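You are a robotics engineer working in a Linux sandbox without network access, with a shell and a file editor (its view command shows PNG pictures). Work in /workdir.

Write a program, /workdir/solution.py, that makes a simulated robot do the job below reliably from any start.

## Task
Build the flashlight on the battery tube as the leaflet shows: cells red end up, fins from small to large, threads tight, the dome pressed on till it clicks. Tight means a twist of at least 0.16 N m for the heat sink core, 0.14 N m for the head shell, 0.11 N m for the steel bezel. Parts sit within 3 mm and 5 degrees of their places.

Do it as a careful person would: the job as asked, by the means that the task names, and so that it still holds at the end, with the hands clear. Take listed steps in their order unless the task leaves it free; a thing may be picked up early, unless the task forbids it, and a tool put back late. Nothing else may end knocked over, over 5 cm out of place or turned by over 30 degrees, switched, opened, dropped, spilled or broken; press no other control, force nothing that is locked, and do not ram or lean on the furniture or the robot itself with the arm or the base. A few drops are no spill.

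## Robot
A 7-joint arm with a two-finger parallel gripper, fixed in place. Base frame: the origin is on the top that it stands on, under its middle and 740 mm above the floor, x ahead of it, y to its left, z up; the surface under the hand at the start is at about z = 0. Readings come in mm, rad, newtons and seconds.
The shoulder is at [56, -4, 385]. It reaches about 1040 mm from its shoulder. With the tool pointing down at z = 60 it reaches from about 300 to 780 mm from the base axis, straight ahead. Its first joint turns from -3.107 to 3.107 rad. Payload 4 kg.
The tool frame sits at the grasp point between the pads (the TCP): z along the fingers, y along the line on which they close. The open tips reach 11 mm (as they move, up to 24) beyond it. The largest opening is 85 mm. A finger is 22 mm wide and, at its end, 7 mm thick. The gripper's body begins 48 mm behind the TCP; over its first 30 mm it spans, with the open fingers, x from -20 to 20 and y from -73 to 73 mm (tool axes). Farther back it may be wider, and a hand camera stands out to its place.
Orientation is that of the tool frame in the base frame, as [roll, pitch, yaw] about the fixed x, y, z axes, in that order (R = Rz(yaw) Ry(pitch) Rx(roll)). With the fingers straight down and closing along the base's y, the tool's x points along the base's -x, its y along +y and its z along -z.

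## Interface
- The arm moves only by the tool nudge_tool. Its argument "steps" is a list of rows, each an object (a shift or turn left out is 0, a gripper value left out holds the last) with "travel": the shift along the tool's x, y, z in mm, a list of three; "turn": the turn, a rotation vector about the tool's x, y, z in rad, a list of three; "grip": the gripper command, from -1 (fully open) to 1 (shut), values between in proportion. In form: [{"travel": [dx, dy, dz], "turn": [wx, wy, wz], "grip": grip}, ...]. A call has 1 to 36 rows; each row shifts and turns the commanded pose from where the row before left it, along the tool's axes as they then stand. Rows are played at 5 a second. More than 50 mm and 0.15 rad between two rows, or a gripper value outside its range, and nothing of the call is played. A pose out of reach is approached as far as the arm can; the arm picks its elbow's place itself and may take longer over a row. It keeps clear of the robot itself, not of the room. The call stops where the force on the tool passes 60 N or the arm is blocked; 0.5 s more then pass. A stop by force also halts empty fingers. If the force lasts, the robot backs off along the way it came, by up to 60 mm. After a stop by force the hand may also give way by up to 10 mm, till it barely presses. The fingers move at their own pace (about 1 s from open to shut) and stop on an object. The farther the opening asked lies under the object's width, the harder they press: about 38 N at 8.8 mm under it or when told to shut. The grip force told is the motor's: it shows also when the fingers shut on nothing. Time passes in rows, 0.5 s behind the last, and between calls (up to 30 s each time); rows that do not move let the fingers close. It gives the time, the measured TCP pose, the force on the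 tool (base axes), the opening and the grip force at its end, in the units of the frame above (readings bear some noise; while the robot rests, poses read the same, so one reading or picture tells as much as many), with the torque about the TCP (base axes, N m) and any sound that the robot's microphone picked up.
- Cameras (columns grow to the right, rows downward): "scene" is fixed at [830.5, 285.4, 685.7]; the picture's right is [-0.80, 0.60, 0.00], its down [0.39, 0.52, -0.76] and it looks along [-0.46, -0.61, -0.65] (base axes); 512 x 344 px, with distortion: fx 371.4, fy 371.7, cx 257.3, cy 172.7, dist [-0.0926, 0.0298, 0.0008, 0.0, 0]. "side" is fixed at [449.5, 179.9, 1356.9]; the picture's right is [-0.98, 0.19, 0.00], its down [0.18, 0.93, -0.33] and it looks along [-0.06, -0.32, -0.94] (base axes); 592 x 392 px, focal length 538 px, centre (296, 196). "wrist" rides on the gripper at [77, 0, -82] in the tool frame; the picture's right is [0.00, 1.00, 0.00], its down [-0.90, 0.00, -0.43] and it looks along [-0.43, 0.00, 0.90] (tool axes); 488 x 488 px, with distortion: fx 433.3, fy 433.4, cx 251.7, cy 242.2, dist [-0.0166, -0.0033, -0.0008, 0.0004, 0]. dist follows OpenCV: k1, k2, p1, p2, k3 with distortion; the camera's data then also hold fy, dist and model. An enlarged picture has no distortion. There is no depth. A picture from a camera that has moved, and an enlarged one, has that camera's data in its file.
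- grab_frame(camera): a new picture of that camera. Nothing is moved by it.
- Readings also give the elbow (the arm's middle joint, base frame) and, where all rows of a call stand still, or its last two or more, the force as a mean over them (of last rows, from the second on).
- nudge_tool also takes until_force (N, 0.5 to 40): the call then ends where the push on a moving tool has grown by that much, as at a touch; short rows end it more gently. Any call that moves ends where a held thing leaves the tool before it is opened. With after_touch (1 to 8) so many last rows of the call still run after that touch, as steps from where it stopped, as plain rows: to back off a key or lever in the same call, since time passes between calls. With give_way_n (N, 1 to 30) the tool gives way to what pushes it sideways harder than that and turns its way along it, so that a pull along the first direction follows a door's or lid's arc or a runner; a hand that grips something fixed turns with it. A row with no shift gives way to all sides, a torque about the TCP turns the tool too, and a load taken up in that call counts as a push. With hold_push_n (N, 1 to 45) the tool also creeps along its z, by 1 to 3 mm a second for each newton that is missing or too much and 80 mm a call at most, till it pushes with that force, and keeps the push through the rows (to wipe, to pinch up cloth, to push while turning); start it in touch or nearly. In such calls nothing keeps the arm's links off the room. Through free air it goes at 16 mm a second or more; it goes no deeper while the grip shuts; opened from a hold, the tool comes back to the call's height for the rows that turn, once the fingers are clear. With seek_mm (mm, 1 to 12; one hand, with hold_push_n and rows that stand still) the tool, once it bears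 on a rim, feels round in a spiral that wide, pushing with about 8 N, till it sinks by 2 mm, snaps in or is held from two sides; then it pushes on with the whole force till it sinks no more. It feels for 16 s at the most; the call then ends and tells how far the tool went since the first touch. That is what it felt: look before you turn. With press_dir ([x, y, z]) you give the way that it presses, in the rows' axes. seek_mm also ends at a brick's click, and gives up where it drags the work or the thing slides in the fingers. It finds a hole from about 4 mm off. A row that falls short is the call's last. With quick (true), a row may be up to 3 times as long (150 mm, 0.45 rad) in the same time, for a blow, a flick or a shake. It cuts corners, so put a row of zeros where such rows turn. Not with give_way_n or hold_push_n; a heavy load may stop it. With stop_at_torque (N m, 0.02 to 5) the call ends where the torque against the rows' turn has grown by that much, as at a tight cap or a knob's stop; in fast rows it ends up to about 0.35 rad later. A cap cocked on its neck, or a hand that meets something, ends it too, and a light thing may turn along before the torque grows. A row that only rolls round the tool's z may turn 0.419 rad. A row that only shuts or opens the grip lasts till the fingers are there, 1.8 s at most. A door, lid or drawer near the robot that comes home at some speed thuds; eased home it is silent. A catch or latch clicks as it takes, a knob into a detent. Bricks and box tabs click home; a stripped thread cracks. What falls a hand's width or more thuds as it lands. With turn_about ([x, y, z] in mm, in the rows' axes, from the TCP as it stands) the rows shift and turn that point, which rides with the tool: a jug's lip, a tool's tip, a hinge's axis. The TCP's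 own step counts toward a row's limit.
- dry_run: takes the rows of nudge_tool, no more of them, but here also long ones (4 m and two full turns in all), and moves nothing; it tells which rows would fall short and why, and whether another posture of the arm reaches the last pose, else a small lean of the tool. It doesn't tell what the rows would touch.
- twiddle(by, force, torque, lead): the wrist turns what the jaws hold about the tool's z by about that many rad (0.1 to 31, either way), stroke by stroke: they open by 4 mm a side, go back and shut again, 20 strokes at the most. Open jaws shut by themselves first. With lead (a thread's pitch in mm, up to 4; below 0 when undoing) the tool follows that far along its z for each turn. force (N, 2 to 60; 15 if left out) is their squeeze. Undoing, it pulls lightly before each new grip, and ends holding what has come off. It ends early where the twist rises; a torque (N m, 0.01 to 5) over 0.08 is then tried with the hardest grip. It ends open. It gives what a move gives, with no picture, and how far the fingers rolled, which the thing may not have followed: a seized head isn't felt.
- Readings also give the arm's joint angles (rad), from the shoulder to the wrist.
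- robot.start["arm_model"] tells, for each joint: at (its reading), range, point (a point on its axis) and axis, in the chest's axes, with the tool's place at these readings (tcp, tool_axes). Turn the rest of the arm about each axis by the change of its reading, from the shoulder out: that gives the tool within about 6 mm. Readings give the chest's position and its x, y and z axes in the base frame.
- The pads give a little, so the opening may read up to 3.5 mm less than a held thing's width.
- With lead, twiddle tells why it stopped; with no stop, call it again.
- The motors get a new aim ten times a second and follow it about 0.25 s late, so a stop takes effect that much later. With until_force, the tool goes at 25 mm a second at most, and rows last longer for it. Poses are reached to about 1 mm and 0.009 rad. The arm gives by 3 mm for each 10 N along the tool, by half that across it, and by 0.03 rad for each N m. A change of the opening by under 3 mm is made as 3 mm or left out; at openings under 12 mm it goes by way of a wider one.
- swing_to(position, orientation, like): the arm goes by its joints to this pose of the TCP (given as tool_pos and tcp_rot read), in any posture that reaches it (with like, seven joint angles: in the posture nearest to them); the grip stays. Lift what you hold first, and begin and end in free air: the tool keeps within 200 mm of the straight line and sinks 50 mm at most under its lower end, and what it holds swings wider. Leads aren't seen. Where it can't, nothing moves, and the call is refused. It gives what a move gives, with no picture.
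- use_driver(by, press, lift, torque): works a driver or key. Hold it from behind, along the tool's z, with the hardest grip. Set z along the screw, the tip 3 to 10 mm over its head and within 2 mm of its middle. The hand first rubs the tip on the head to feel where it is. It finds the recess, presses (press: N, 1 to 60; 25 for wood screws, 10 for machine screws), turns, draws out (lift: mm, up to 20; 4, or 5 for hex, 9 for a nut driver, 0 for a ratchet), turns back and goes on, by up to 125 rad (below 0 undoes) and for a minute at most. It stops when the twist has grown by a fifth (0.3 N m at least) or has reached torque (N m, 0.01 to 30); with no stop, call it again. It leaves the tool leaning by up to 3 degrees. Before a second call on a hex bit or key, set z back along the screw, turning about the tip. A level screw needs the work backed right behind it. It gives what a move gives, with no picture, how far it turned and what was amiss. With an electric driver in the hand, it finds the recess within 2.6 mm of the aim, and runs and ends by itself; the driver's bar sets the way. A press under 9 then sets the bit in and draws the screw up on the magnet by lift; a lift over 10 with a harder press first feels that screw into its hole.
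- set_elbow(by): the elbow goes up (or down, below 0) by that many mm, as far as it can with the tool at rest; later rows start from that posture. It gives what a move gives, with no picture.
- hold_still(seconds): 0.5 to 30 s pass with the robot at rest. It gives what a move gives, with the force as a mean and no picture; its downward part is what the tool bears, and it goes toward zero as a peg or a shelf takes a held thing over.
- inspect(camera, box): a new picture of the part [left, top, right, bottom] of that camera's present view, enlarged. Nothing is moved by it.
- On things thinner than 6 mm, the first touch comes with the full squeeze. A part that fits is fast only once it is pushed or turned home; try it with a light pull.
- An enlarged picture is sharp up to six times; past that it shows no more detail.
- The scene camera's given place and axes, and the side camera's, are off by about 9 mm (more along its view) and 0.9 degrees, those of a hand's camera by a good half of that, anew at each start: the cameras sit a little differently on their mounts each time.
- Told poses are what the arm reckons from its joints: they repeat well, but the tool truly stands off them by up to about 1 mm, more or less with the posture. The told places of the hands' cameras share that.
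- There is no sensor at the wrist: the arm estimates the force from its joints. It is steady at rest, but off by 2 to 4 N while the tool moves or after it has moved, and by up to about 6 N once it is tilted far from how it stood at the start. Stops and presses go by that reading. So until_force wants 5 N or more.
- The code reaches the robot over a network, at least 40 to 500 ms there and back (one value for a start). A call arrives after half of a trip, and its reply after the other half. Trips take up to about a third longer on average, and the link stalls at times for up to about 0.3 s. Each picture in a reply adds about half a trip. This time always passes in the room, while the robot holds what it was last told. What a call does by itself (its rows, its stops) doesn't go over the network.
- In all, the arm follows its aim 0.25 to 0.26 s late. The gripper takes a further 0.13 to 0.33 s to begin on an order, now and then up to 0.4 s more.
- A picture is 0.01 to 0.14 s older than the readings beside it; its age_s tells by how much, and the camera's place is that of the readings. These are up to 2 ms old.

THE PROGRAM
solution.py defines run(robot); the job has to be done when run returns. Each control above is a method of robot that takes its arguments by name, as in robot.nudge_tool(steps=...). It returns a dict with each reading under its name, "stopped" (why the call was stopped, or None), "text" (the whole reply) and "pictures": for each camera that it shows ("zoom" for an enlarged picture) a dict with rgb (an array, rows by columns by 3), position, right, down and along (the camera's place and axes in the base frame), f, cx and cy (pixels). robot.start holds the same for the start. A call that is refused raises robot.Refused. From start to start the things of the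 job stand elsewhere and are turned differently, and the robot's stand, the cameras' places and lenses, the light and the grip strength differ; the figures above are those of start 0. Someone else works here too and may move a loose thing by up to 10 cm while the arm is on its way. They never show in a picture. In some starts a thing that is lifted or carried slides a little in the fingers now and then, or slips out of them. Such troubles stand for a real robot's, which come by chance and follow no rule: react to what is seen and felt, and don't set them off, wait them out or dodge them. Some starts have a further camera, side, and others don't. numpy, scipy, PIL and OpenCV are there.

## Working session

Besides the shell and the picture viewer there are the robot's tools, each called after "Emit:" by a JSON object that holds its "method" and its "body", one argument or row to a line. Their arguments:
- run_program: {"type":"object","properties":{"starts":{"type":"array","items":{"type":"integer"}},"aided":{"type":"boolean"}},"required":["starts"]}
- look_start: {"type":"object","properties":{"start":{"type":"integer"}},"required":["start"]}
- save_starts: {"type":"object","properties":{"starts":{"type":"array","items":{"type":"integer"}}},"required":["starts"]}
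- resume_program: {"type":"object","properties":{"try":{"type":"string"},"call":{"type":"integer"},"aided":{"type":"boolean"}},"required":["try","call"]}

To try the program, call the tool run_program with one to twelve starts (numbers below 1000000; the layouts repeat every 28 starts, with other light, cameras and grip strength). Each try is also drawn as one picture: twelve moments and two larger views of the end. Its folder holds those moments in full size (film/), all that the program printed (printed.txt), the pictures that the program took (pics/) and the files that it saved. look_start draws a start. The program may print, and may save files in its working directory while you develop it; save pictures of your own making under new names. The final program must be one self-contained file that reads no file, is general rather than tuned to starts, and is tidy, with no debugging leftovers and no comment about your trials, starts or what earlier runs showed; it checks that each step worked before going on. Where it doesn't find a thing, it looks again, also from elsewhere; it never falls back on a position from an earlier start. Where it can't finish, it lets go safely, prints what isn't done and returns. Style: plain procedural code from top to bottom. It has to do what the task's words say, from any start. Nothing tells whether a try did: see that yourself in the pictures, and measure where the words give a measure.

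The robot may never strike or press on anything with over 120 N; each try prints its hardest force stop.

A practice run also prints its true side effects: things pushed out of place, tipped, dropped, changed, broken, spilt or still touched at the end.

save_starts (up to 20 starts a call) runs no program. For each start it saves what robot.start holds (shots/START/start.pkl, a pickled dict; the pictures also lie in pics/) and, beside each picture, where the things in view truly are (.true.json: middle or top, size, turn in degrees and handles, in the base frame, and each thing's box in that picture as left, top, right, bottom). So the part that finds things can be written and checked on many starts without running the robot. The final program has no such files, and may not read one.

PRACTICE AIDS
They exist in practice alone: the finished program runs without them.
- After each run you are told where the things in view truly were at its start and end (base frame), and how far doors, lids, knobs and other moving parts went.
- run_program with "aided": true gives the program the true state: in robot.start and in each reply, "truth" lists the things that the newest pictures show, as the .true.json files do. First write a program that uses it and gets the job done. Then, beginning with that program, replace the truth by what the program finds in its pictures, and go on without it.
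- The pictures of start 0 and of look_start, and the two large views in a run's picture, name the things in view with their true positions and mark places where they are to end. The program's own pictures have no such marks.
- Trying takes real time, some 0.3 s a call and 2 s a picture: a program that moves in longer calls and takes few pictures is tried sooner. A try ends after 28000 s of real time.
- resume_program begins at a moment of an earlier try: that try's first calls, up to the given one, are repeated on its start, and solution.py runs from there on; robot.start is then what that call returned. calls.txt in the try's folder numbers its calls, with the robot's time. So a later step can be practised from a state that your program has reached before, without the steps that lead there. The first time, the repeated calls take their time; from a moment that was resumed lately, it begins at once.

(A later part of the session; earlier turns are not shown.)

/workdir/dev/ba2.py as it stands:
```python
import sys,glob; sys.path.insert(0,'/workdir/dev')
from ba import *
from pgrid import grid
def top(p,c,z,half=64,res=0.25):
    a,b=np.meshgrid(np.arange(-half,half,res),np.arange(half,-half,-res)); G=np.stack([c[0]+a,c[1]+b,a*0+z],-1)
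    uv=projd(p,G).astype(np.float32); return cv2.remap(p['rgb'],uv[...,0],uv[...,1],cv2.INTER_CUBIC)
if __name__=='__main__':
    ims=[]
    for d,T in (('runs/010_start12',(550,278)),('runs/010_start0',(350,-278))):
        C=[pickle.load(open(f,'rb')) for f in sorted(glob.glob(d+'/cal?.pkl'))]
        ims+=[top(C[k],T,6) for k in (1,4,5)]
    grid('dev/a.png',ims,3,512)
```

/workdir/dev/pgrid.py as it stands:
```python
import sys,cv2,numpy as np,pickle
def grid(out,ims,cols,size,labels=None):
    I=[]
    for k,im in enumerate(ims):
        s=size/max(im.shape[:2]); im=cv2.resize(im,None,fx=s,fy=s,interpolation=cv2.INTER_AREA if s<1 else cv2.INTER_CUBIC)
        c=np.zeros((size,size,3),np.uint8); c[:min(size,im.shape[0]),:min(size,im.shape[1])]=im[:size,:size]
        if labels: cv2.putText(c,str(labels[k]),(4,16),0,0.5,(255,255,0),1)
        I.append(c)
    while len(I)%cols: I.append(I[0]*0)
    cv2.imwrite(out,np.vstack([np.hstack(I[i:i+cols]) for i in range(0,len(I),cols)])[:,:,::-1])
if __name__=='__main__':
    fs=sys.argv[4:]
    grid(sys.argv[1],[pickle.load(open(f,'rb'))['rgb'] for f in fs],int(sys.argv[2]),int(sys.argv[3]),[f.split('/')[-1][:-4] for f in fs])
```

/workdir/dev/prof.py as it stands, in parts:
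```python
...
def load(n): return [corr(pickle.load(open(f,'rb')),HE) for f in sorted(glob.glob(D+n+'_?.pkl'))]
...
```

View /workdir/dev/a.png

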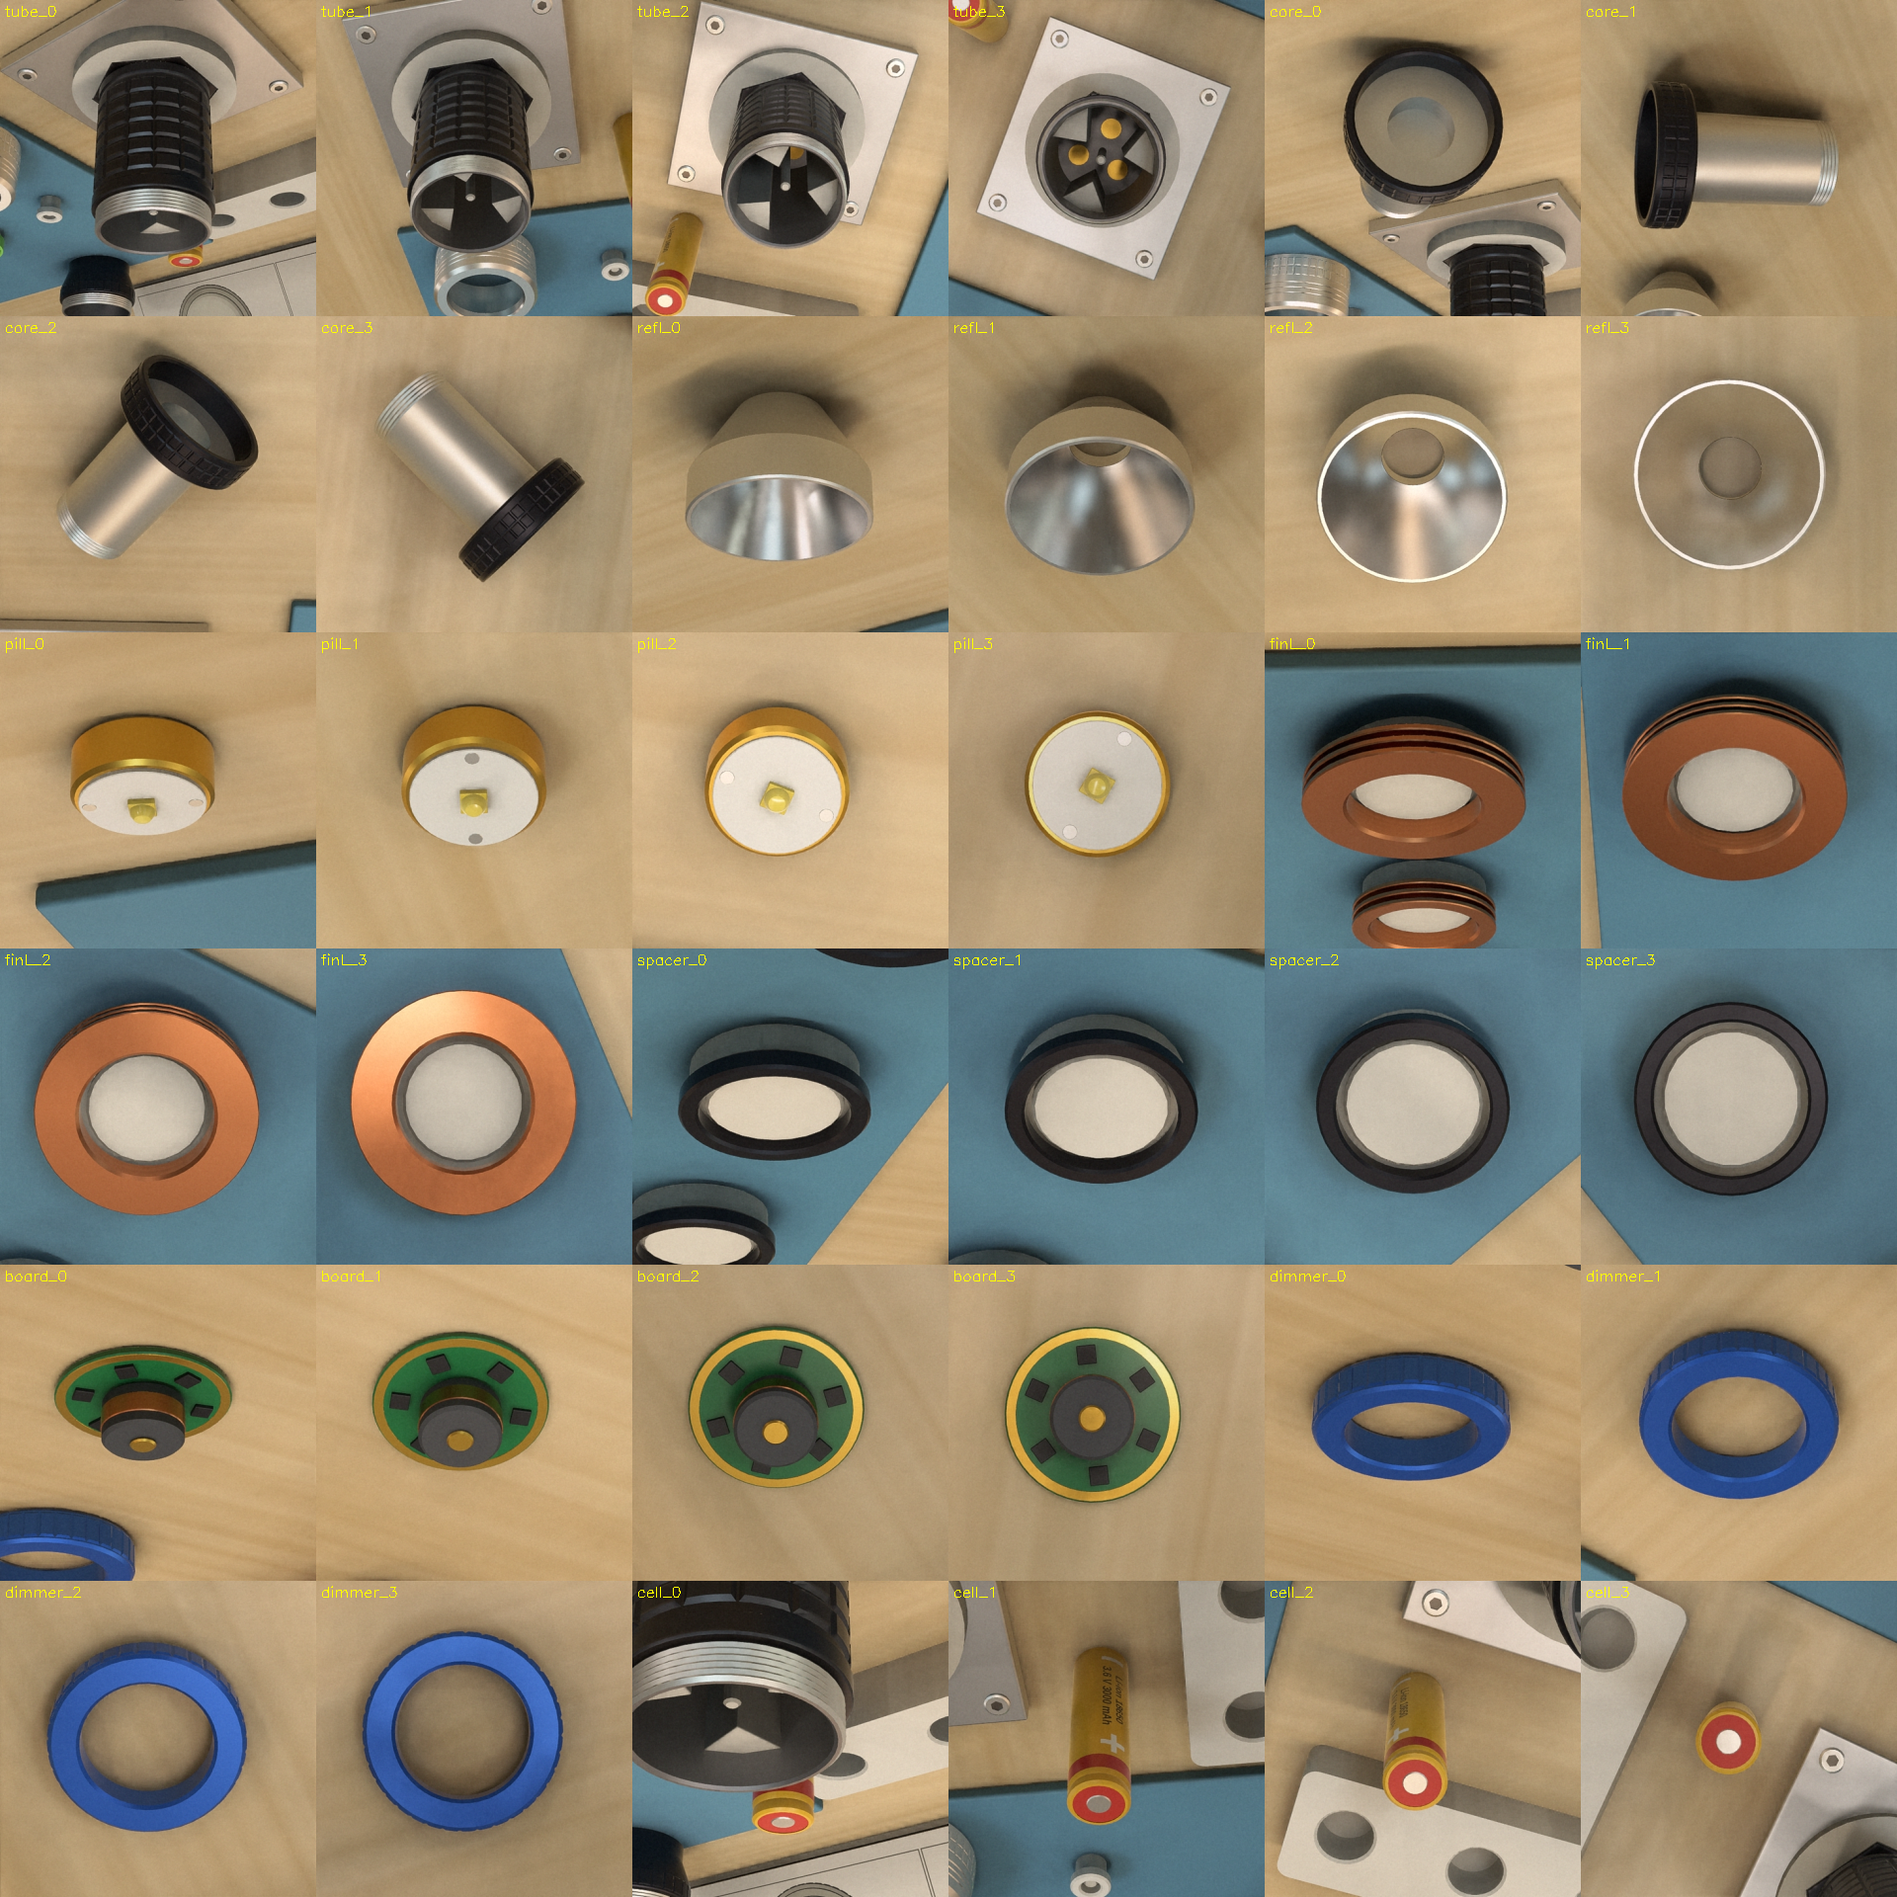

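View /workdir/dev/b.png

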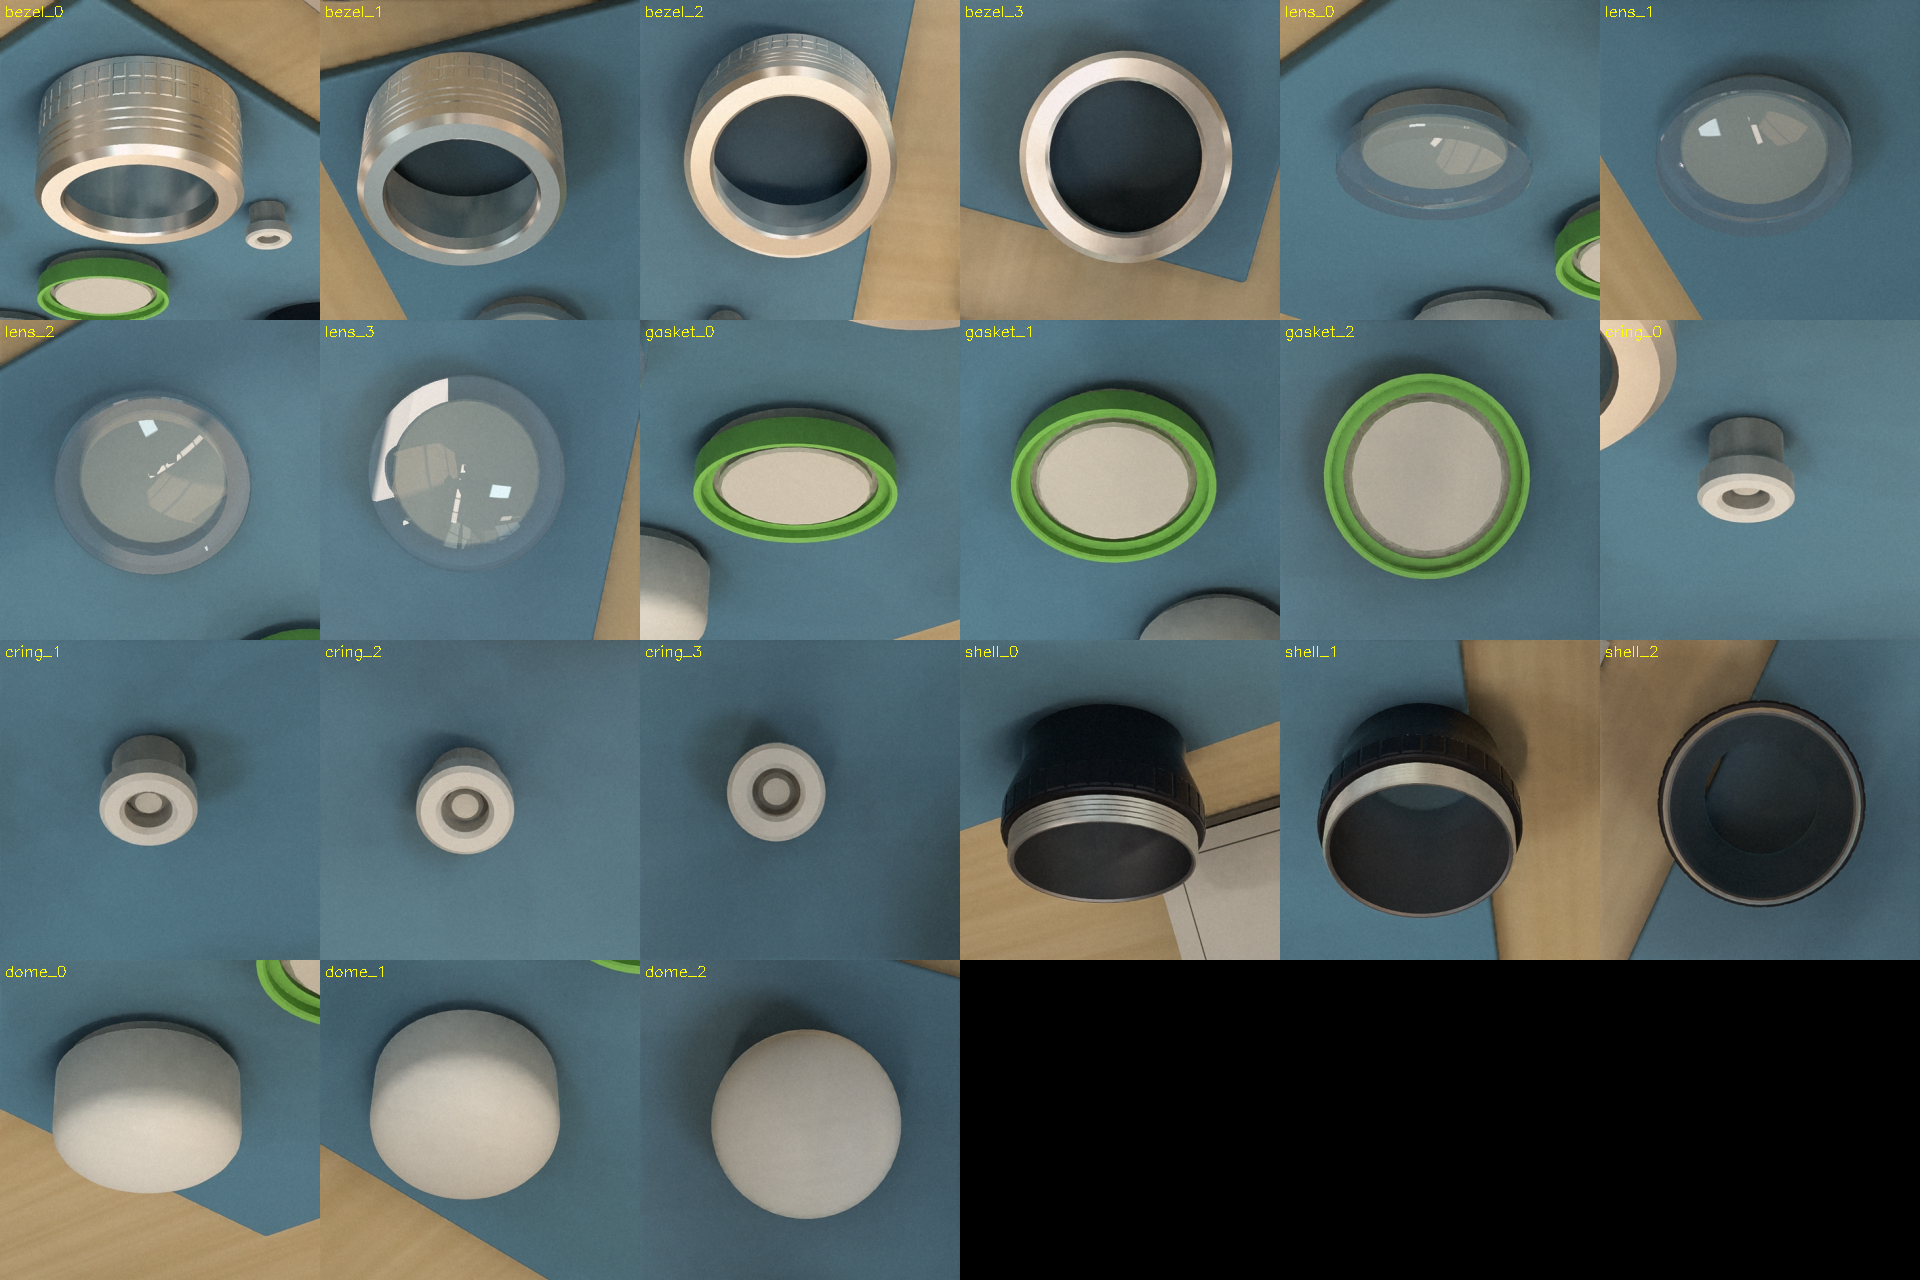

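```bash
cd /workdir && cat > /tmp/a.py <<'E'
import sys; sys.path.insert(0,'/workdir/dev')
from ba2 import *
S=pickle.load(open('runs/010_start0/survey.pkl','rb')); print(S.keys())
p=S['views'][0]; print({k:v for k,v in p.items() if k!='rgb'})
s=pickle.load(open('shots/3/start.pkl','rb')); print({k:v for k,v in s.items() if k not in('pictures','truth','text','arm_model')}); print({k:v for k,v in s['pictures']['wrist'].items() if k!='rgb'})
grid('dev/a.png',[v['rgb'] for v in S['views']],5,400,[str(v['position'].round()) for v in S['views']])
E
python3 /tmp/a.py; cat runs/010_start0/solution.py | sed -n '/^def run/,$p'
```

```text
dict_keys(['views', 'c', 'u', 'v', 'start'])
{'position': array([  28.1, -219.5,  463.2]), 'right': array([0.009, 0.989, 0.145]), 'down': array([ 0.996,  0.004, -0.088]), 'along': array([-0.088,  0.146, -0.985]), 'f': 433.3, 'cx': 251.7, 'cy': 242.2, 'fy': 433.4, 'dist': array([-0.017, -0.003, -0.001,  0.   ,  0.   ]), 'model': 'radial', 'age_s': 0.123}
{'stopped': None, 'time': 0.0, 'tool_pos': [390.5, -377.7, 292.9], 'tcp_rot': [3.14, 0.0, 3.14], 'force': [0.0, 0.0, 0.0], 'ft_torque': [0.0, 0.0, 0.0], 'gripper_width': 85.1, 'grip_force': 0.0, 'joint angles': [-0.815, 0.552, 0.065, 1.484, -0.038, 1.108, -2.255], 'elbow': [208.0, -163.8, 743.0], 'chest position': [0.2, -0.0, 384.8], 'chest axes': [[1.0, 0.0, 0.0], [0.0, 1.0, 0.0], [0.0, 0.0, 1.0]]}
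{'position': array([ 313.6, -376.5,  374.6]), 'right': array([0.001, 1.   , 0.002]), 'down': array([ 0.902, -0.002,  0.431]), 'along': array([ 0.431,  0.001, -0.902]), 'f': 433.3, 'cx': 251.7, 'cy': 242.2, 'fy': 433.4, 'dist': array([-0.017, -0.003, -0.001,  0.   ,  0.   ]), 'model': 'radial', 'age_s': 0.044}
def run(robot):
    c,u,v,_,_=kit_frame(robot.start['pictures']['scene'])
    q=np.array(robot.start['joint angles']); out=[]
    r=robot.nudge_tool(steps=[{'travel':[0,0,-30]}]*3)
    for a,b in [(-360,170),(-180,170),(0,170),(180,170),(360,170),(360,-70),(180,-70),(0,-70),(-180,-70),(-360,-70)]:
        X=np.append(c+a*u+b*v,0)
        for P,R,q1 in views_of(X,470,q):
            r=go(robot,P,R)
            if r: break
        if r is None: continue
        q=q1; p=robot.grab_frame(camera='wrist')['pictures']['wrist']; out.append(p); print(r['time'],q.round(2),r['joint angles'])
    save('survey',dict(views=out,c=c,u=u,v=v,start=robot.start))
    X=np.append(c+55*v,40); k=0
    for yaw in (-2.4,-0.8,0.8,2.4):
        az=np.arctan2(X[1],X[0]-60)+np.pi+yaw
        for el in (1.13,1.5707):
            P,R=viewpose(X,az,el,280)
            if go(robot,P,R): zoom(robot,P,R,X,260,f'cal{k}'); k+=1
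```

View /workdir/dev/a.png

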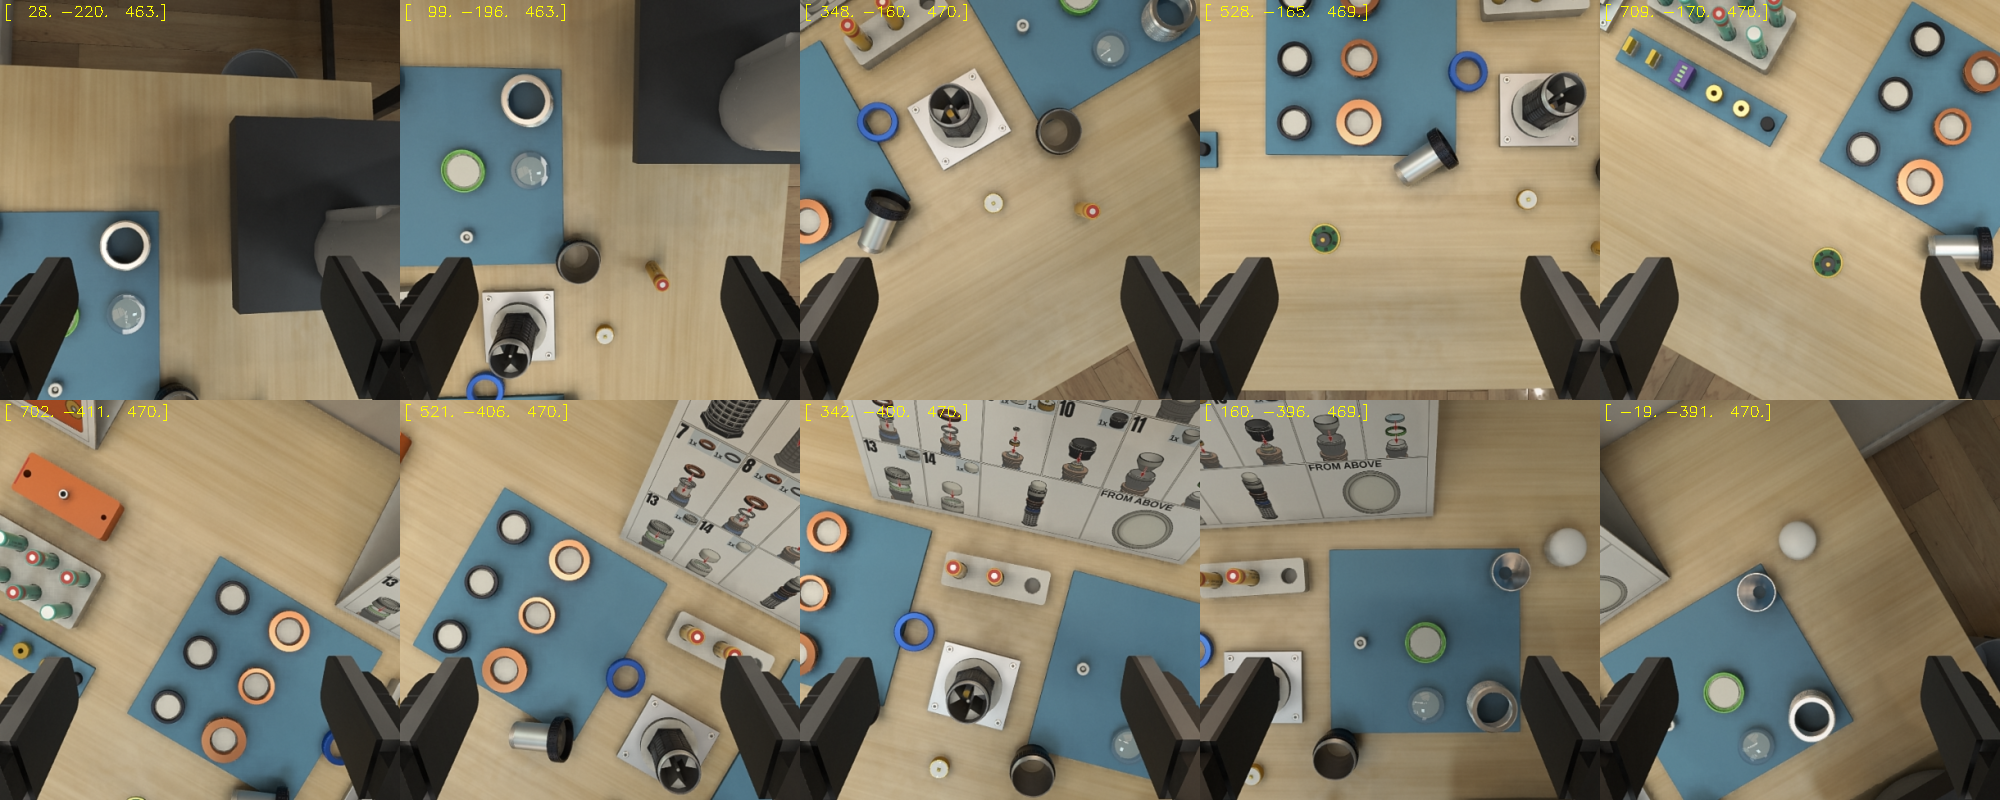

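```bash
mkdir -p /workdir/src && cd /workdir/src && cat > 10_head.py <<'E'
"""Build the finned flashlight on its battery tube.

The wrist camera is first calibrated on the screws of the tube's base plate, then the bench is
surveyed. Every part is a solid of revolution, so one outline per part serves to find it, to measure
it in the fingers and to check its seat. Units are mm, rad and N; a part's pose is the middle of its
underside and its axis, a tool pose is the TCP and a rotation matrix.
"""
from types import SimpleNamespace

import cv2
import numpy as np
from scipy.optimize import least_squares
from scipy.spatial.transform import Rotation

UP = np.array([0.0, 0.0, 1.0])
DOWNWARD = np.diag([-1.0, 1.0, -1.0])

# The arm and its hand.
SHOULDER = np.array([60.0, 0.0, 384.7])
UPPER_ARM, FOREARM, HAND = 420.8, 314.3, 309.5
JOINT_LOW = np.array([-3.05, -2.19, -3.05, 0.04, -3.05, -2.04, -3.05])
JOINT_HIGH = np.array([3.05, 2.19, 3.05, 2.53, 3.05, 2.04, 3.05])
WIDE_OPEN = 85.0
TIP_REACH = ([0, 10, 21, 32.5, 42.3, 53.2, 64.4, 74.5, 85], [23.8, 24.2, 24.1, 23.3, 22.2, 20.5, 17.8, 15, 11])

# The tube on its base plate; heights are over the bench.
SCREWS = np.array([[43, 39, 10], [-43, 39, 10], [-43, -39, 10], [43, -39, 10.0]])
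POCKET_RADIUS, POCKET_FLOOR, TUBE_TOP = 11.5, 16.0, 85.3
MAT_TOP = 6.0
E
cat > 20_arm.py <<'E'


# ---------------------------------------------------------------- geometry

def unit(vector):
    return np.asarray(vector, float) / np.linalg.norm(vector)


def turned(rotation_vector):
    return Rotation.from_rotvec(rotation_vector).as_matrix()


def about_y(angle):
    return turned([0, angle, 0])


def about_z(angle):
    return turned([0, 0, angle])


def angle_between(a, b):
    return float(np.arccos(np.clip(np.dot(a, b), -1, 1)))


def frame_of(axis):
    """The rotation that takes the vertical to this axis by the shortest way."""
    hinge = np.cross(UP, axis)
    if np.linalg.norm(hinge) < 1e-9:
        return np.eye(3) if axis[2] > 0 else DOWNWARD
    return turned(unit(hinge) * angle_between(UP, axis))


def tip_reach(opening):
    return float(np.interp(opening, *TIP_REACH))


def joints_for(pos, rot, margin=0.05):
    """Joint angles for a tool pose with the elbow straight up, or None if it is out of reach."""
    wrist = pos - HAND * rot[:, 2] - SHOULDER
    cosine = (wrist @ wrist - UPPER_ARM ** 2 - FOREARM ** 2) / (2 * UPPER_ARM * FOREARM)
    if cosine > 0.975:
        return None
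    q1, q4 = np.arctan2(wrist[1], wrist[0]), np.arccos(max(cosine, -1))
    q2 = np.arctan2(np.hypot(*wrist[:2]), wrist[2]) - np.arctan2(FOREARM * np.sin(q4), UPPER_ARM + FOREARM * np.cos(q4))
    rest = (about_z(q1) @ about_y(q2 + q4)).T @ rot @ np.diag([-1, -1, 1])
    side = 1 if rest[0, 2] >= 0 else -1
    q5 = -np.arctan2(side * rest[1, 2], side * rest[0, 2])
    q6 = side * np.arccos(np.clip(rest[2, 2], -1, 1))
    q7 = -np.arctan2(side * rest[2, 1], -side * rest[2, 0])
    joints = np.array([q1, q2, 0, q4, q5, q6, q7])
    return joints if np.all(joints > JOINT_LOW + margin) and np.all(joints < JOINT_HIGH - margin) else None


def pose_for(joints):
    upper = about_z(joints[0]) @ about_y(joints[1])
    fore = upper @ about_z(-joints[2]) @ about_y(joints[3])
    rot = fore @ about_z(-joints[4]) @ about_y(joints[5]) @ about_z(-joints[6]) @ np.diag([-1, -1, 1])
    return SHOULDER + UPPER_ARM * upper[:, 2] + FOREARM * fore[:, 2] + HAND * rot[:, 2], rot


# ---------------------------------------------------------------- moving the arm

def heed(job, reply):
    """Take over the readings of a reply."""
    job.pos = np.array(reply["tool_pos"])
    job.rot = Rotation.from_euler("xyz", reply["tcp_rot"]).as_matrix()
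    job.joints = np.array(reply["joint angles"])
    job.opening = reply["gripper_width"]
    return reply


def lose_aim(job):
    """After a stop the commanded pose is known only roughly, from where the tool stands."""
    job.aim, job.aim_known = (job.pos, job.rot), False


def grip_value(opening):
    return float(np.clip(1 - 2 * opening / WIDE_OPEN, -1, 1))


def between(start, end, step=45.0, turn=0.14):
    """Poses on the straight way from start (left out) to end."""
    spin = Rotation.from_matrix(start[1].T @ end[1]).as_rotvec()
    count = int(max(1, np.ceil(np.linalg.norm(end[0] - start[0]) / step), np.ceil(np.linalg.norm(spin) / turn)))
    return [(start[0] + (end[0] - start[0]) * share, start[1] @ turned(spin * share))
            for share in np.arange(1, count + 1) / count]


def follow(job, poses, opening=None, **options):
    """Run through the poses, one row each, till the end or a stop."""
    for first in range(0, len(poses), 36):
        rows = []
        for pos, rot in poses[first:first + 36]:
            rows.append({"travel": (job.aim[1].T @ (pos - job.aim[0])).tolist(),
                         "turn": Rotation.from_matrix(job.aim[1].T @ rot).as_rotvec().tolist()})
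            job.aim = (pos, rot)
        if opening is not None:
            rows[0]["grip"] = grip_value(opening)
        reply = heed(job, job.robot.nudge_tool(steps=rows, **options))
        if reply["stopped"] or np.linalg.norm(job.pos - job.aim[0]) > 15:
            lose_aim(job)
            break
    return reply


def shift(job, offset, step=45.0, **options):
    return follow(job, between(job.aim, (job.aim[0] + offset, job.aim[1]), step), **options)


def set_jaws(job, opening):
    return heed(job, job.robot.nudge_tool(steps=[{"grip": grip_value(opening)}]))


def swing(job, pos, rot):
    """Go to a pose by the joints; this also makes the commanded pose known again."""
    joints = joints_for(pos, rot, 0)
    if joints is None:
        return False
    try:
        reply = heed(job, job.robot.swing_to(position=pos.tolist(), like=joints.tolist(),
                                             orientation=Rotation.from_matrix(rot).as_euler("xyz").tolist()))
    except job.robot.Refused:
        return False
    job.aim, job.aim_known = (pos, rot), True
    if reply["stopped"]:
        lose_aim(job)
    return job.aim_known


def travel(job, pos, rot, opening=None):
    """Go to a pose over everything that is in the way: up, across and down."""
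    start, goal = joints_for(*job.aim, -0.3), joints_for(pos, rot, 0)
    if goal is None:
        return False
    if start is None or abs(start[6] - job.joints[6]) > 2:
        start = job.joints
    sketch = [pose_for(start + (goal - start) * share) for share in np.linspace(0, 1, 41)]
    level = safe_level(job, sketch)
    sketch = [(np.append(p[:2], max(p[2], level)), r) for p, r in sketch]
    length = max(sum(len(between(a, b, 4.5, 0.014)) - 0.5 for a, b in zip(sketch, sketch[1:])) / 10, 1)
    corners = [sketch[int(i)] for i in np.linspace(0, 40, int(min(length * 1.1 + 2, 41))).round()] + [(pos, rot)]
    poses = [job.aim]
    for corner in corners:
        if np.linalg.norm(corner[0] - poses[-1][0]) > 2 or corner is corners[-1] or len(poses) > 1:
            poses += between(poses[-1], corner, 49, 0.148)
    follow(job, poses[1:], opening)
    if np.linalg.norm(job.pos - pos) > 15:
        return False
    if not job.aim_known or np.abs(job.joints - goal).max() > 0.25:
        swing(job, pos, rot)
    return True
E
cat > 30_camera.py <<'E'


# ---------------------------------------------------------------- pictures

def as_view(picture):
    """A picture as a pinhole view: eye, axes (right, down, along) and lens matrix."""
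    lens = np.array([[picture["f"], 0, picture["cx"]], [0, picture.get("fy", picture["f"]), picture["cy"]], [0, 0, 1]])
    rgb = np.ascontiguousarray(picture["rgb"])
    if picture.get("dist") is not None:
        rgb = cv2.undistort(rgb, lens, np.array(picture["dist"], float))
    left, _, right = np.linalg.svd(np.stack([picture["right"], picture["down"], picture["along"]], 1))
    told = (np.array(picture["position"], float), left @ right)
    return SimpleNamespace(rgb=rgb, lens=lens, told=told, eye=told[0], axes=told[1], tool=None, maps={})


def remount(told, error):
    """A camera's true place and axes, from the told ones and the error of its mount."""
    return told[0] + told[1] @ error[:3], told[1] @ turned(error[3:6])


def project(view, points):
    local = (points - view.eye) @ view.axes @ view.lens.T
    return local[..., :2] / np.maximum(local[..., 2:], 1)


def ray_to_level(view, pixel, z):
    ray = view.axes @ np.linalg.solve(view.lens, [pixel[0], pixel[1], 1])
    return view.eye + ray * (z - view.eye[2]) / ray[2]


def sheet(centre, yaw, half_size, grain):
    """A level raster round a centre; its matrix takes (column, row, 1) to base x, y."""
    count = (2 * np.array(half_size) / grain).astype(int) + 1
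    steps = about_z(yaw)[:2, :2] * grain
    return SimpleNamespace(size=tuple(count.tolist()), grain=grain,
                           matrix=np.column_stack([steps, centre[:2] - steps @ (count - 1) / 2]))


def on_sheet(raster, points):
    return (points[..., :2] - raster.matrix[:, 2]) @ raster.matrix[:, :2] / raster.grain ** 2


def off_sheet(raster, cells):
    return np.asarray(cells, float) @ raster.matrix[:, :2].T + raster.matrix[:, 2]


def flatten(view, image, raster, z):
    """An image of this view, laid out on the raster at height z."""
    plane = np.vstack([raster.matrix, [0, 0, z]]) - np.outer(view.eye, [0, 0, 1])
    return cv2.warpPerspective(image, view.lens @ view.axes.T @ plane, raster.size,
                               flags=cv2.INTER_LINEAR | cv2.WARP_INVERSE_MAP)


def look(job, point=None, span=None):
    """A wrist picture, enlarged to show span mm round the point if one is given."""
    size = job.camera.rgb.shape[0]
    middle, half = np.full(2, size / 2), size / 2 - 1
    if point is not None:
        eye, axes = remount((job.pos + job.rot @ job.mount[0], job.rot @ job.mount[1]), job.mount_error)
        local = job.camera.lens @ axes.T @ (point - eye)
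        half = np.clip(span / 2 * job.camera.lens[0, 0] / local[2], size / 12, half)
        middle = np.clip(local[:2] / local[2], half, size - half)
    left, top, side = int(middle[0] - half), int(middle[1] - half), int(2 * half)
    view = as_view(job.robot.inspect(camera="wrist", box=[left, top, left + side, top + side])["pictures"]["zoom"])
    rot = view.told[1] @ job.mount[1].T
    view.tool, view.opening = (view.told[0] - rot @ job.mount[0], rot), job.opening
    view.eye, view.axes = remount(view.told, job.mount_error)
    view.balance = job.balance
    return view


def camera_pose(job, point, distance, rot):
    """The tool pose with this rotation whose camera looks at the point from that far."""
    return point - rot @ (job.mount[0] + distance * job.mount[1][:, 2]), rot


def clear_of_base(job, pos, rot):
    return all(np.linalg.norm((p - SHOULDER)[:2]) > 185 for p in (pos, pos + rot @ job.mount[0]))


def viewpoints(job, point, distance, slants=(0, 0.17, 0.32, 0.47, 0.62, 0.8)):
    """Poses that look at the point, the steepest and nearest first."""
    straight_down = DOWNWARD @ about_y(-np.arcsin(job.mount[1][0, 2]))
    for slant in slants:
        choices = []
        for bearing in np.arange(0, 6.28, np.pi / 6) if slant else [0]:
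            for spin in np.arange(0, 6.28, np.pi / 6):
                pose = camera_pose(job, point, distance, about_z(bearing) @ about_y(slant) @ about_z(spin) @ straight_down)
                joints = joints_for(*pose, 0.12)
                if joints is not None and clear_of_base(job, *pose) and headroom(job, *pose) > 25:
                    choices.append((np.abs(joints - job.joints).sum() + 0.5 * abs(joints[6]), pose))
        yield from (pose for _, pose in sorted(choices, key=lambda choice: choice[0])[:2])


def look_from_above(job, point, distance, span=None, **options):
    for pose in viewpoints(job, point, distance, **options):
        if travel(job, *pose, WIDE_OPEN):
            return look(job, point if span else None, span)
    return None
E
cat > 50_bench.py <<'E'


# ---------------------------------------------------------------- the bench and the tube

def find_mats(views):
    """Middle and heading of the work place: along the two blue mats, with its +y toward the robot."""
    raster = sheet(np.zeros(2), 0, (1100, 1100), 5)
    blue = np.zeros(raster.size[::-1], np.uint8)
    for view in views:
        r, g, b = np.moveaxis(view.rgb.astype(float) + 1, -1, 0)
        blue |= flatten(view, ((b > 1.3 * r) & (g > 1.2 * r) & (b > 60) & (b < 1.5 * g)).astype(np.uint8), raster, MAT_TOP)
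    blue = cv2.morphologyEx(blue, cv2.MORPH_CLOSE, np.ones((5, 5)))
    boxes = [cv2.minAreaRect(rim) for rim in cv2.findContours(blue, cv2.RETR_EXTERNAL, cv2.CHAIN_APPROX_SIMPLE)[0]]
    boxes = [box for box in boxes if 100 < min(box[1]) * raster.grain < 330]
    middles = [off_sheet(raster, box[0]) for box in sorted(boxes, key=lambda box: -min(box[1]))]
    for a, b in ((a, b) for i, a in enumerate(middles) for b in middles[:i]):
        if 300 < np.linalg.norm(a - b) < 560:
            along = b - a if a[0] * b[1] > a[1] * b[0] else a - b
            return np.append((a + b) / 2, 0), np.arctan2(along[1], along[0])
    return None


def find_work_place(job):
    """Find the mats with the fixed cameras, or else with a sweep of the wrist camera."""
    views = [as_view(job.robot.start["pictures"]["scene"])]
    place = find_mats(views)
    if place is None:
        heading = np.arctan2(job.pos[1], job.pos[0])
        spots = [about_z(heading + swing_by) @ [reach, 0, 0] for swing_by in (-0.8, -0.4, 0, 0.4, 0.8) for reach in (400, 650)]
        place = find_mats(list(filter(None, (look_from_above(job, spot, 560) for spot in spots))))
    if place is None:
        raise RuntimeError("the work place was not found")
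    job.middle, job.heading = place


def bench_point(job, along, forward, z=0.0):
    return job.middle + about_z(job.heading) @ [along, forward, z]


def find_screws(view, centre, yaws, reach):
    """The base plate near centre: its middle, its yaw and the pixels of the screws that show."""
    raster = sheet(centre, 0, (reach + 70, reach + 70), 0.4)
    grey = flatten(view, view.rgb.astype(np.float32).mean(-1), raster, SCREWS[0, 2])
    radii = np.hypot(*np.mgrid[-14:15, -14:15]) * raster.grain
    head = np.interp(radii, [0, 1.6, 2.2, 3.7, 4.2, 4.8], [0.1, 0.1, 1, 1, 0.55, 0.7]).astype(np.float32)
    match = np.pad(cv2.matchTemplate(grey, head, cv2.TM_CCOEFF_NORMED), 14)
    loose = np.maximum(cv2.dilate(match, np.ones((9, 9))), 0.3)
    span, best = int(reach / raster.grain), (0, None, None)
    for yaw in yaws:
        cells = on_sheet(raster, centre + SCREWS @ about_z(yaw).T).round().astype(int)
        total = sum(loose[y - span:y + span + 1, x - span:x + span + 1] for x, y in cells)
        _, score, _, place = cv2.minMaxLoc(cv2.GaussianBlur(total, (0, 0), 1.5))
        best = max(best, (score, yaw, cells + place - span), key=lambda entry: entry[0])
    _, yaw, cells = best
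    pixels = {}
    for index, (x, y) in enumerate(cells):
        _, score, _, place = cv2.minMaxLoc(match[y - 6:y + 7, x - 6:x + 7])
        x, y = x - 6 + place[0], y - 6 + place[1]
        if score > 0.6:
            fine = [(c - a) / (2 * (2 * b - a - c) + 1e-6) for a, b, c in (match[y, x - 1:x + 2], match[y - 1:y + 2, x])]
            pixels[index] = project(view, np.append(off_sheet(raster, np.add((x, y), np.clip(fine, -1, 1))), SCREWS[0, 2]))
    return np.append(off_sheet(raster, cells.mean(0)), 0), yaw, pixels


def find_plate(job):
    for along, forward in ((0, 58), (0, 20), (-70, 70), (70, 70), (0, 130), (0, -40)):
        spot = bench_point(job, along, forward)
        view = look_from_above(job, spot, 430, 290)
        if view:
            centre, yaw, pixels = find_screws(view, spot, job.heading + np.arange(-1.57, 1.57, 0.03), 80)
            if len(pixels) == 4 or len(pixels) == 3 and forward != 58:
                return centre, yaw, [(view, pixels)]
    raise RuntimeError("the battery tube was not found")


def calibrate(job):
    """Find the tube and the error of the camera's mount together, from the plate's screws."""
    centre, yaw, sightings = find_plate(job)
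    outward = np.arctan2(centre[1], centre[0] - SHOULDER[0])

    def misses(x):
        screws = SCREWS @ about_z(x[8]).T + [x[6], x[7], 0]
        errors = [x[:6] / [30, 30, 30, 0.1, 0.1, 0.1]]
        for view, pixels in sightings:
            view.eye, view.axes = remount(view.told, x)
            errors += [project(view, screws[index]) - pixel for index, pixel in pixels.items()]
        return np.concatenate(errors)

    for twist in (0, 0.4, -0.4):
        for distance, spin in ((250, 2.2), (250, 0.75), (250, -0.75), (250, -2.2), (400, -1.5), (400, 1.5)):
            pose = camera_pose(job, centre, distance, about_z(outward + np.pi + spin + twist) @ DOWNWARD)
            if clear_of_base(job, *pose) and travel(job, *pose):
                view = look(job, centre + 10 * UP, 170)
                pixels = find_screws(view, centre, yaw + np.arange(-0.045, 0.05, 0.015), 16)[2]
                if len(pixels) >= 2:
                    sightings.append((view, pixels))
        fit = least_squares(misses, np.r_[job.mount_error, centre[:2], yaw], loss="cauchy", f_scale=0.6, x_scale="jac")
        job.mount_error, centre, yaw = fit.x[:6], np.append(fit.x[6:8], 0), fit.x[8]
        trace("calibrate", fit.x, len(sightings), len(fit.fun), np.median(np.abs(fit.fun[6:])), np.abs(fit.fun[6:]).max())
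        if len(sightings) >= 5 and np.median(np.abs(fit.fun[6:])) < 0.8:
            job.tube, job.plate_yaw = centre, yaw
            return
    raise RuntimeError("the camera could not be calibrated on the base plate")


def survey(job):
    """Overlapping pictures of the whole work place from above."""
    spots = [(along, 170) for along in range(-360, 361, 180)] + [(along, -70) for along in range(360, -361, -180)]
    return list(filter(None, (look_from_above(job, bench_point(job, *spot), 470) for spot in spots)))
E
cat > 55_tmp.py <<'E'


def headroom(job, pos, rot):
    return pos[2] - 110


def safe_level(job, poses):
    return 0
E
cat > 80_run.py <<'E'


def new_job(robot):
    job = SimpleNamespace(robot=robot, camera=as_view(robot.start["pictures"]["wrist"]), mount_error=np.zeros(6),
                          balance=np.zeros(2))
    heed(job, robot.start)
    lose_aim(job)
    job.mount = (job.rot.T @ (job.camera.eye - job.pos), job.rot.T @ job.camera.axes)
    return job
E
cat > 90_dev.py <<'E'


import pickle, time
np.set_printoptions(precision=3, suppress=True, linewidth=170)
def trace(*a): print(*a, flush=True)
def keep(name, obj): pickle.dump(obj, open(name + '.pkl', 'wb'))
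def run(robot):
    job = new_job(robot)
    r0 = robot.nudge_tool
    def nt(**k):
        r = r0(**k); print('  nudge', len(k['steps']), r['time'], r['tool_pos'], r['stopped'], np.round(r['joint angles'], 2)); return r
    robot.nudge_tool = nt
    shift(job, 90 * UP)
    find_work_place(job)
    calibrate(job)
    pads = look_from_above(job, job.tube + 16 * UP, 300, 70)
    views = survey(job)
    del job.robot
    keep('survey', (job, views, pads))
E
cat > /workdir/dev/build.sh <<'E'
#!/bin/bash
cd /workdir && cat src/[0-9]*.py > solution.py && python3 -c "import solution" && rm -rf __pycache__ && wc -l solution.py
E
chmod +x /workdir/dev/build.sh; /workdir/dev/build.sh; cd /workdir; python3 - <<'E'
import pickle,numpy as np
from solution import *
np.set_printoptions(precision=5)
for s in range(0,28,4):
    st=pickle.load(open(f'shots/{s}/start.pkl','rb')); r=SimpleNamespace(start=st); j=new_job(r)
    print(j.mount[0],j.mount[1][:,2],j.mount[1][:,0], st['pictures']['wrist']['along'], np.linalg.norm(pose_for(j.joints)[0]-j.pos), np.abs(pose_for(joints_for(j.pos,j.rot,-.3))[1]-j.rot).max())
    m=find_mats([as_view(st['pictures']['scene'])]); print('  ',m)
E
```

```text
424 solution.py
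[ 76.5015   -0.84492 -81.60035] [-0.43029 -0.00166  0.90269] [-0.00201  1.       0.00089] [ 0.4303 -0.0006 -0.9027] 2.6087864319292358 1.9846320767347159e-16
   (array([ 341.99574, -329.6666 ,    0.     ]), np.float64(-0.023911596590263907))
[ 78.30038  -0.22377 -81.79988] [-0.43009 -0.0003   0.90279] [-0.001    1.      -0.00015] [ 0.4301 -0.0001 -0.9028] 10.716412066443565 1.1102230246251565e-16
   (array([ 418.74992, -282.50004,    0.     ]), np.float64(-1.784654328518436e-07))
[ 78.25418  -0.38752 -81.83492] [-0.43077  0.00193  0.90246] [ 0.00148  1.      -0.00144] [ 0.4335 -0.001  -0.9012] 2.011386259008509 2.2139408362154e-16
   (array([ 422.5, -232.5,    0. ]), np.float64(0.0))
[ 76.99942  -1.3014  -81.60218] [-0.43029  0.0001   0.90269] [ 0.00011  1.      -0.00005] [ 0.4303  0.0014 -0.9027] 9.885868643298068 2.6855687812465945e-16
   (array([553.74992, 354.99985,   0.     ]), np.float64(3.1298972845981603))
[ 77.80028  -0.42057 -81.80018] [-0.4307  -0.00058  0.9025 ] [-0.00015  1.       0.00057] [ 0.4307  0.0001 -0.9025] 1.4939299850675243 2.2394195872688094e-16
   (array([ 335.70259, -328.96618,    0.     ]), np.float64(-0.1050979976661359))
[ 77.50036  -0.99839 -81.59851] [-0.4288  -0.00083  0.9034 ] [-0.00154  1.       0.00019] [ 0.4288 -0.0021 -0.9034] 10.074799280131712 4.440892098500626e-16
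   (array([ 247.5, -337.5,    0. ]), np.float64(0.011110653897607473))
[ 77.73758  -0.2276  -81.55579] [-0.43006 -0.00068  0.9028 ] [-0.00065  1.       0.00045] [ 0.4319  0.0006 -0.902 ] 11.38570113385206 2.220446049250313e-16
   (array([ 344.62502, -287.62501,    0.     ]), np.float64(-0.09281624302361782))
```

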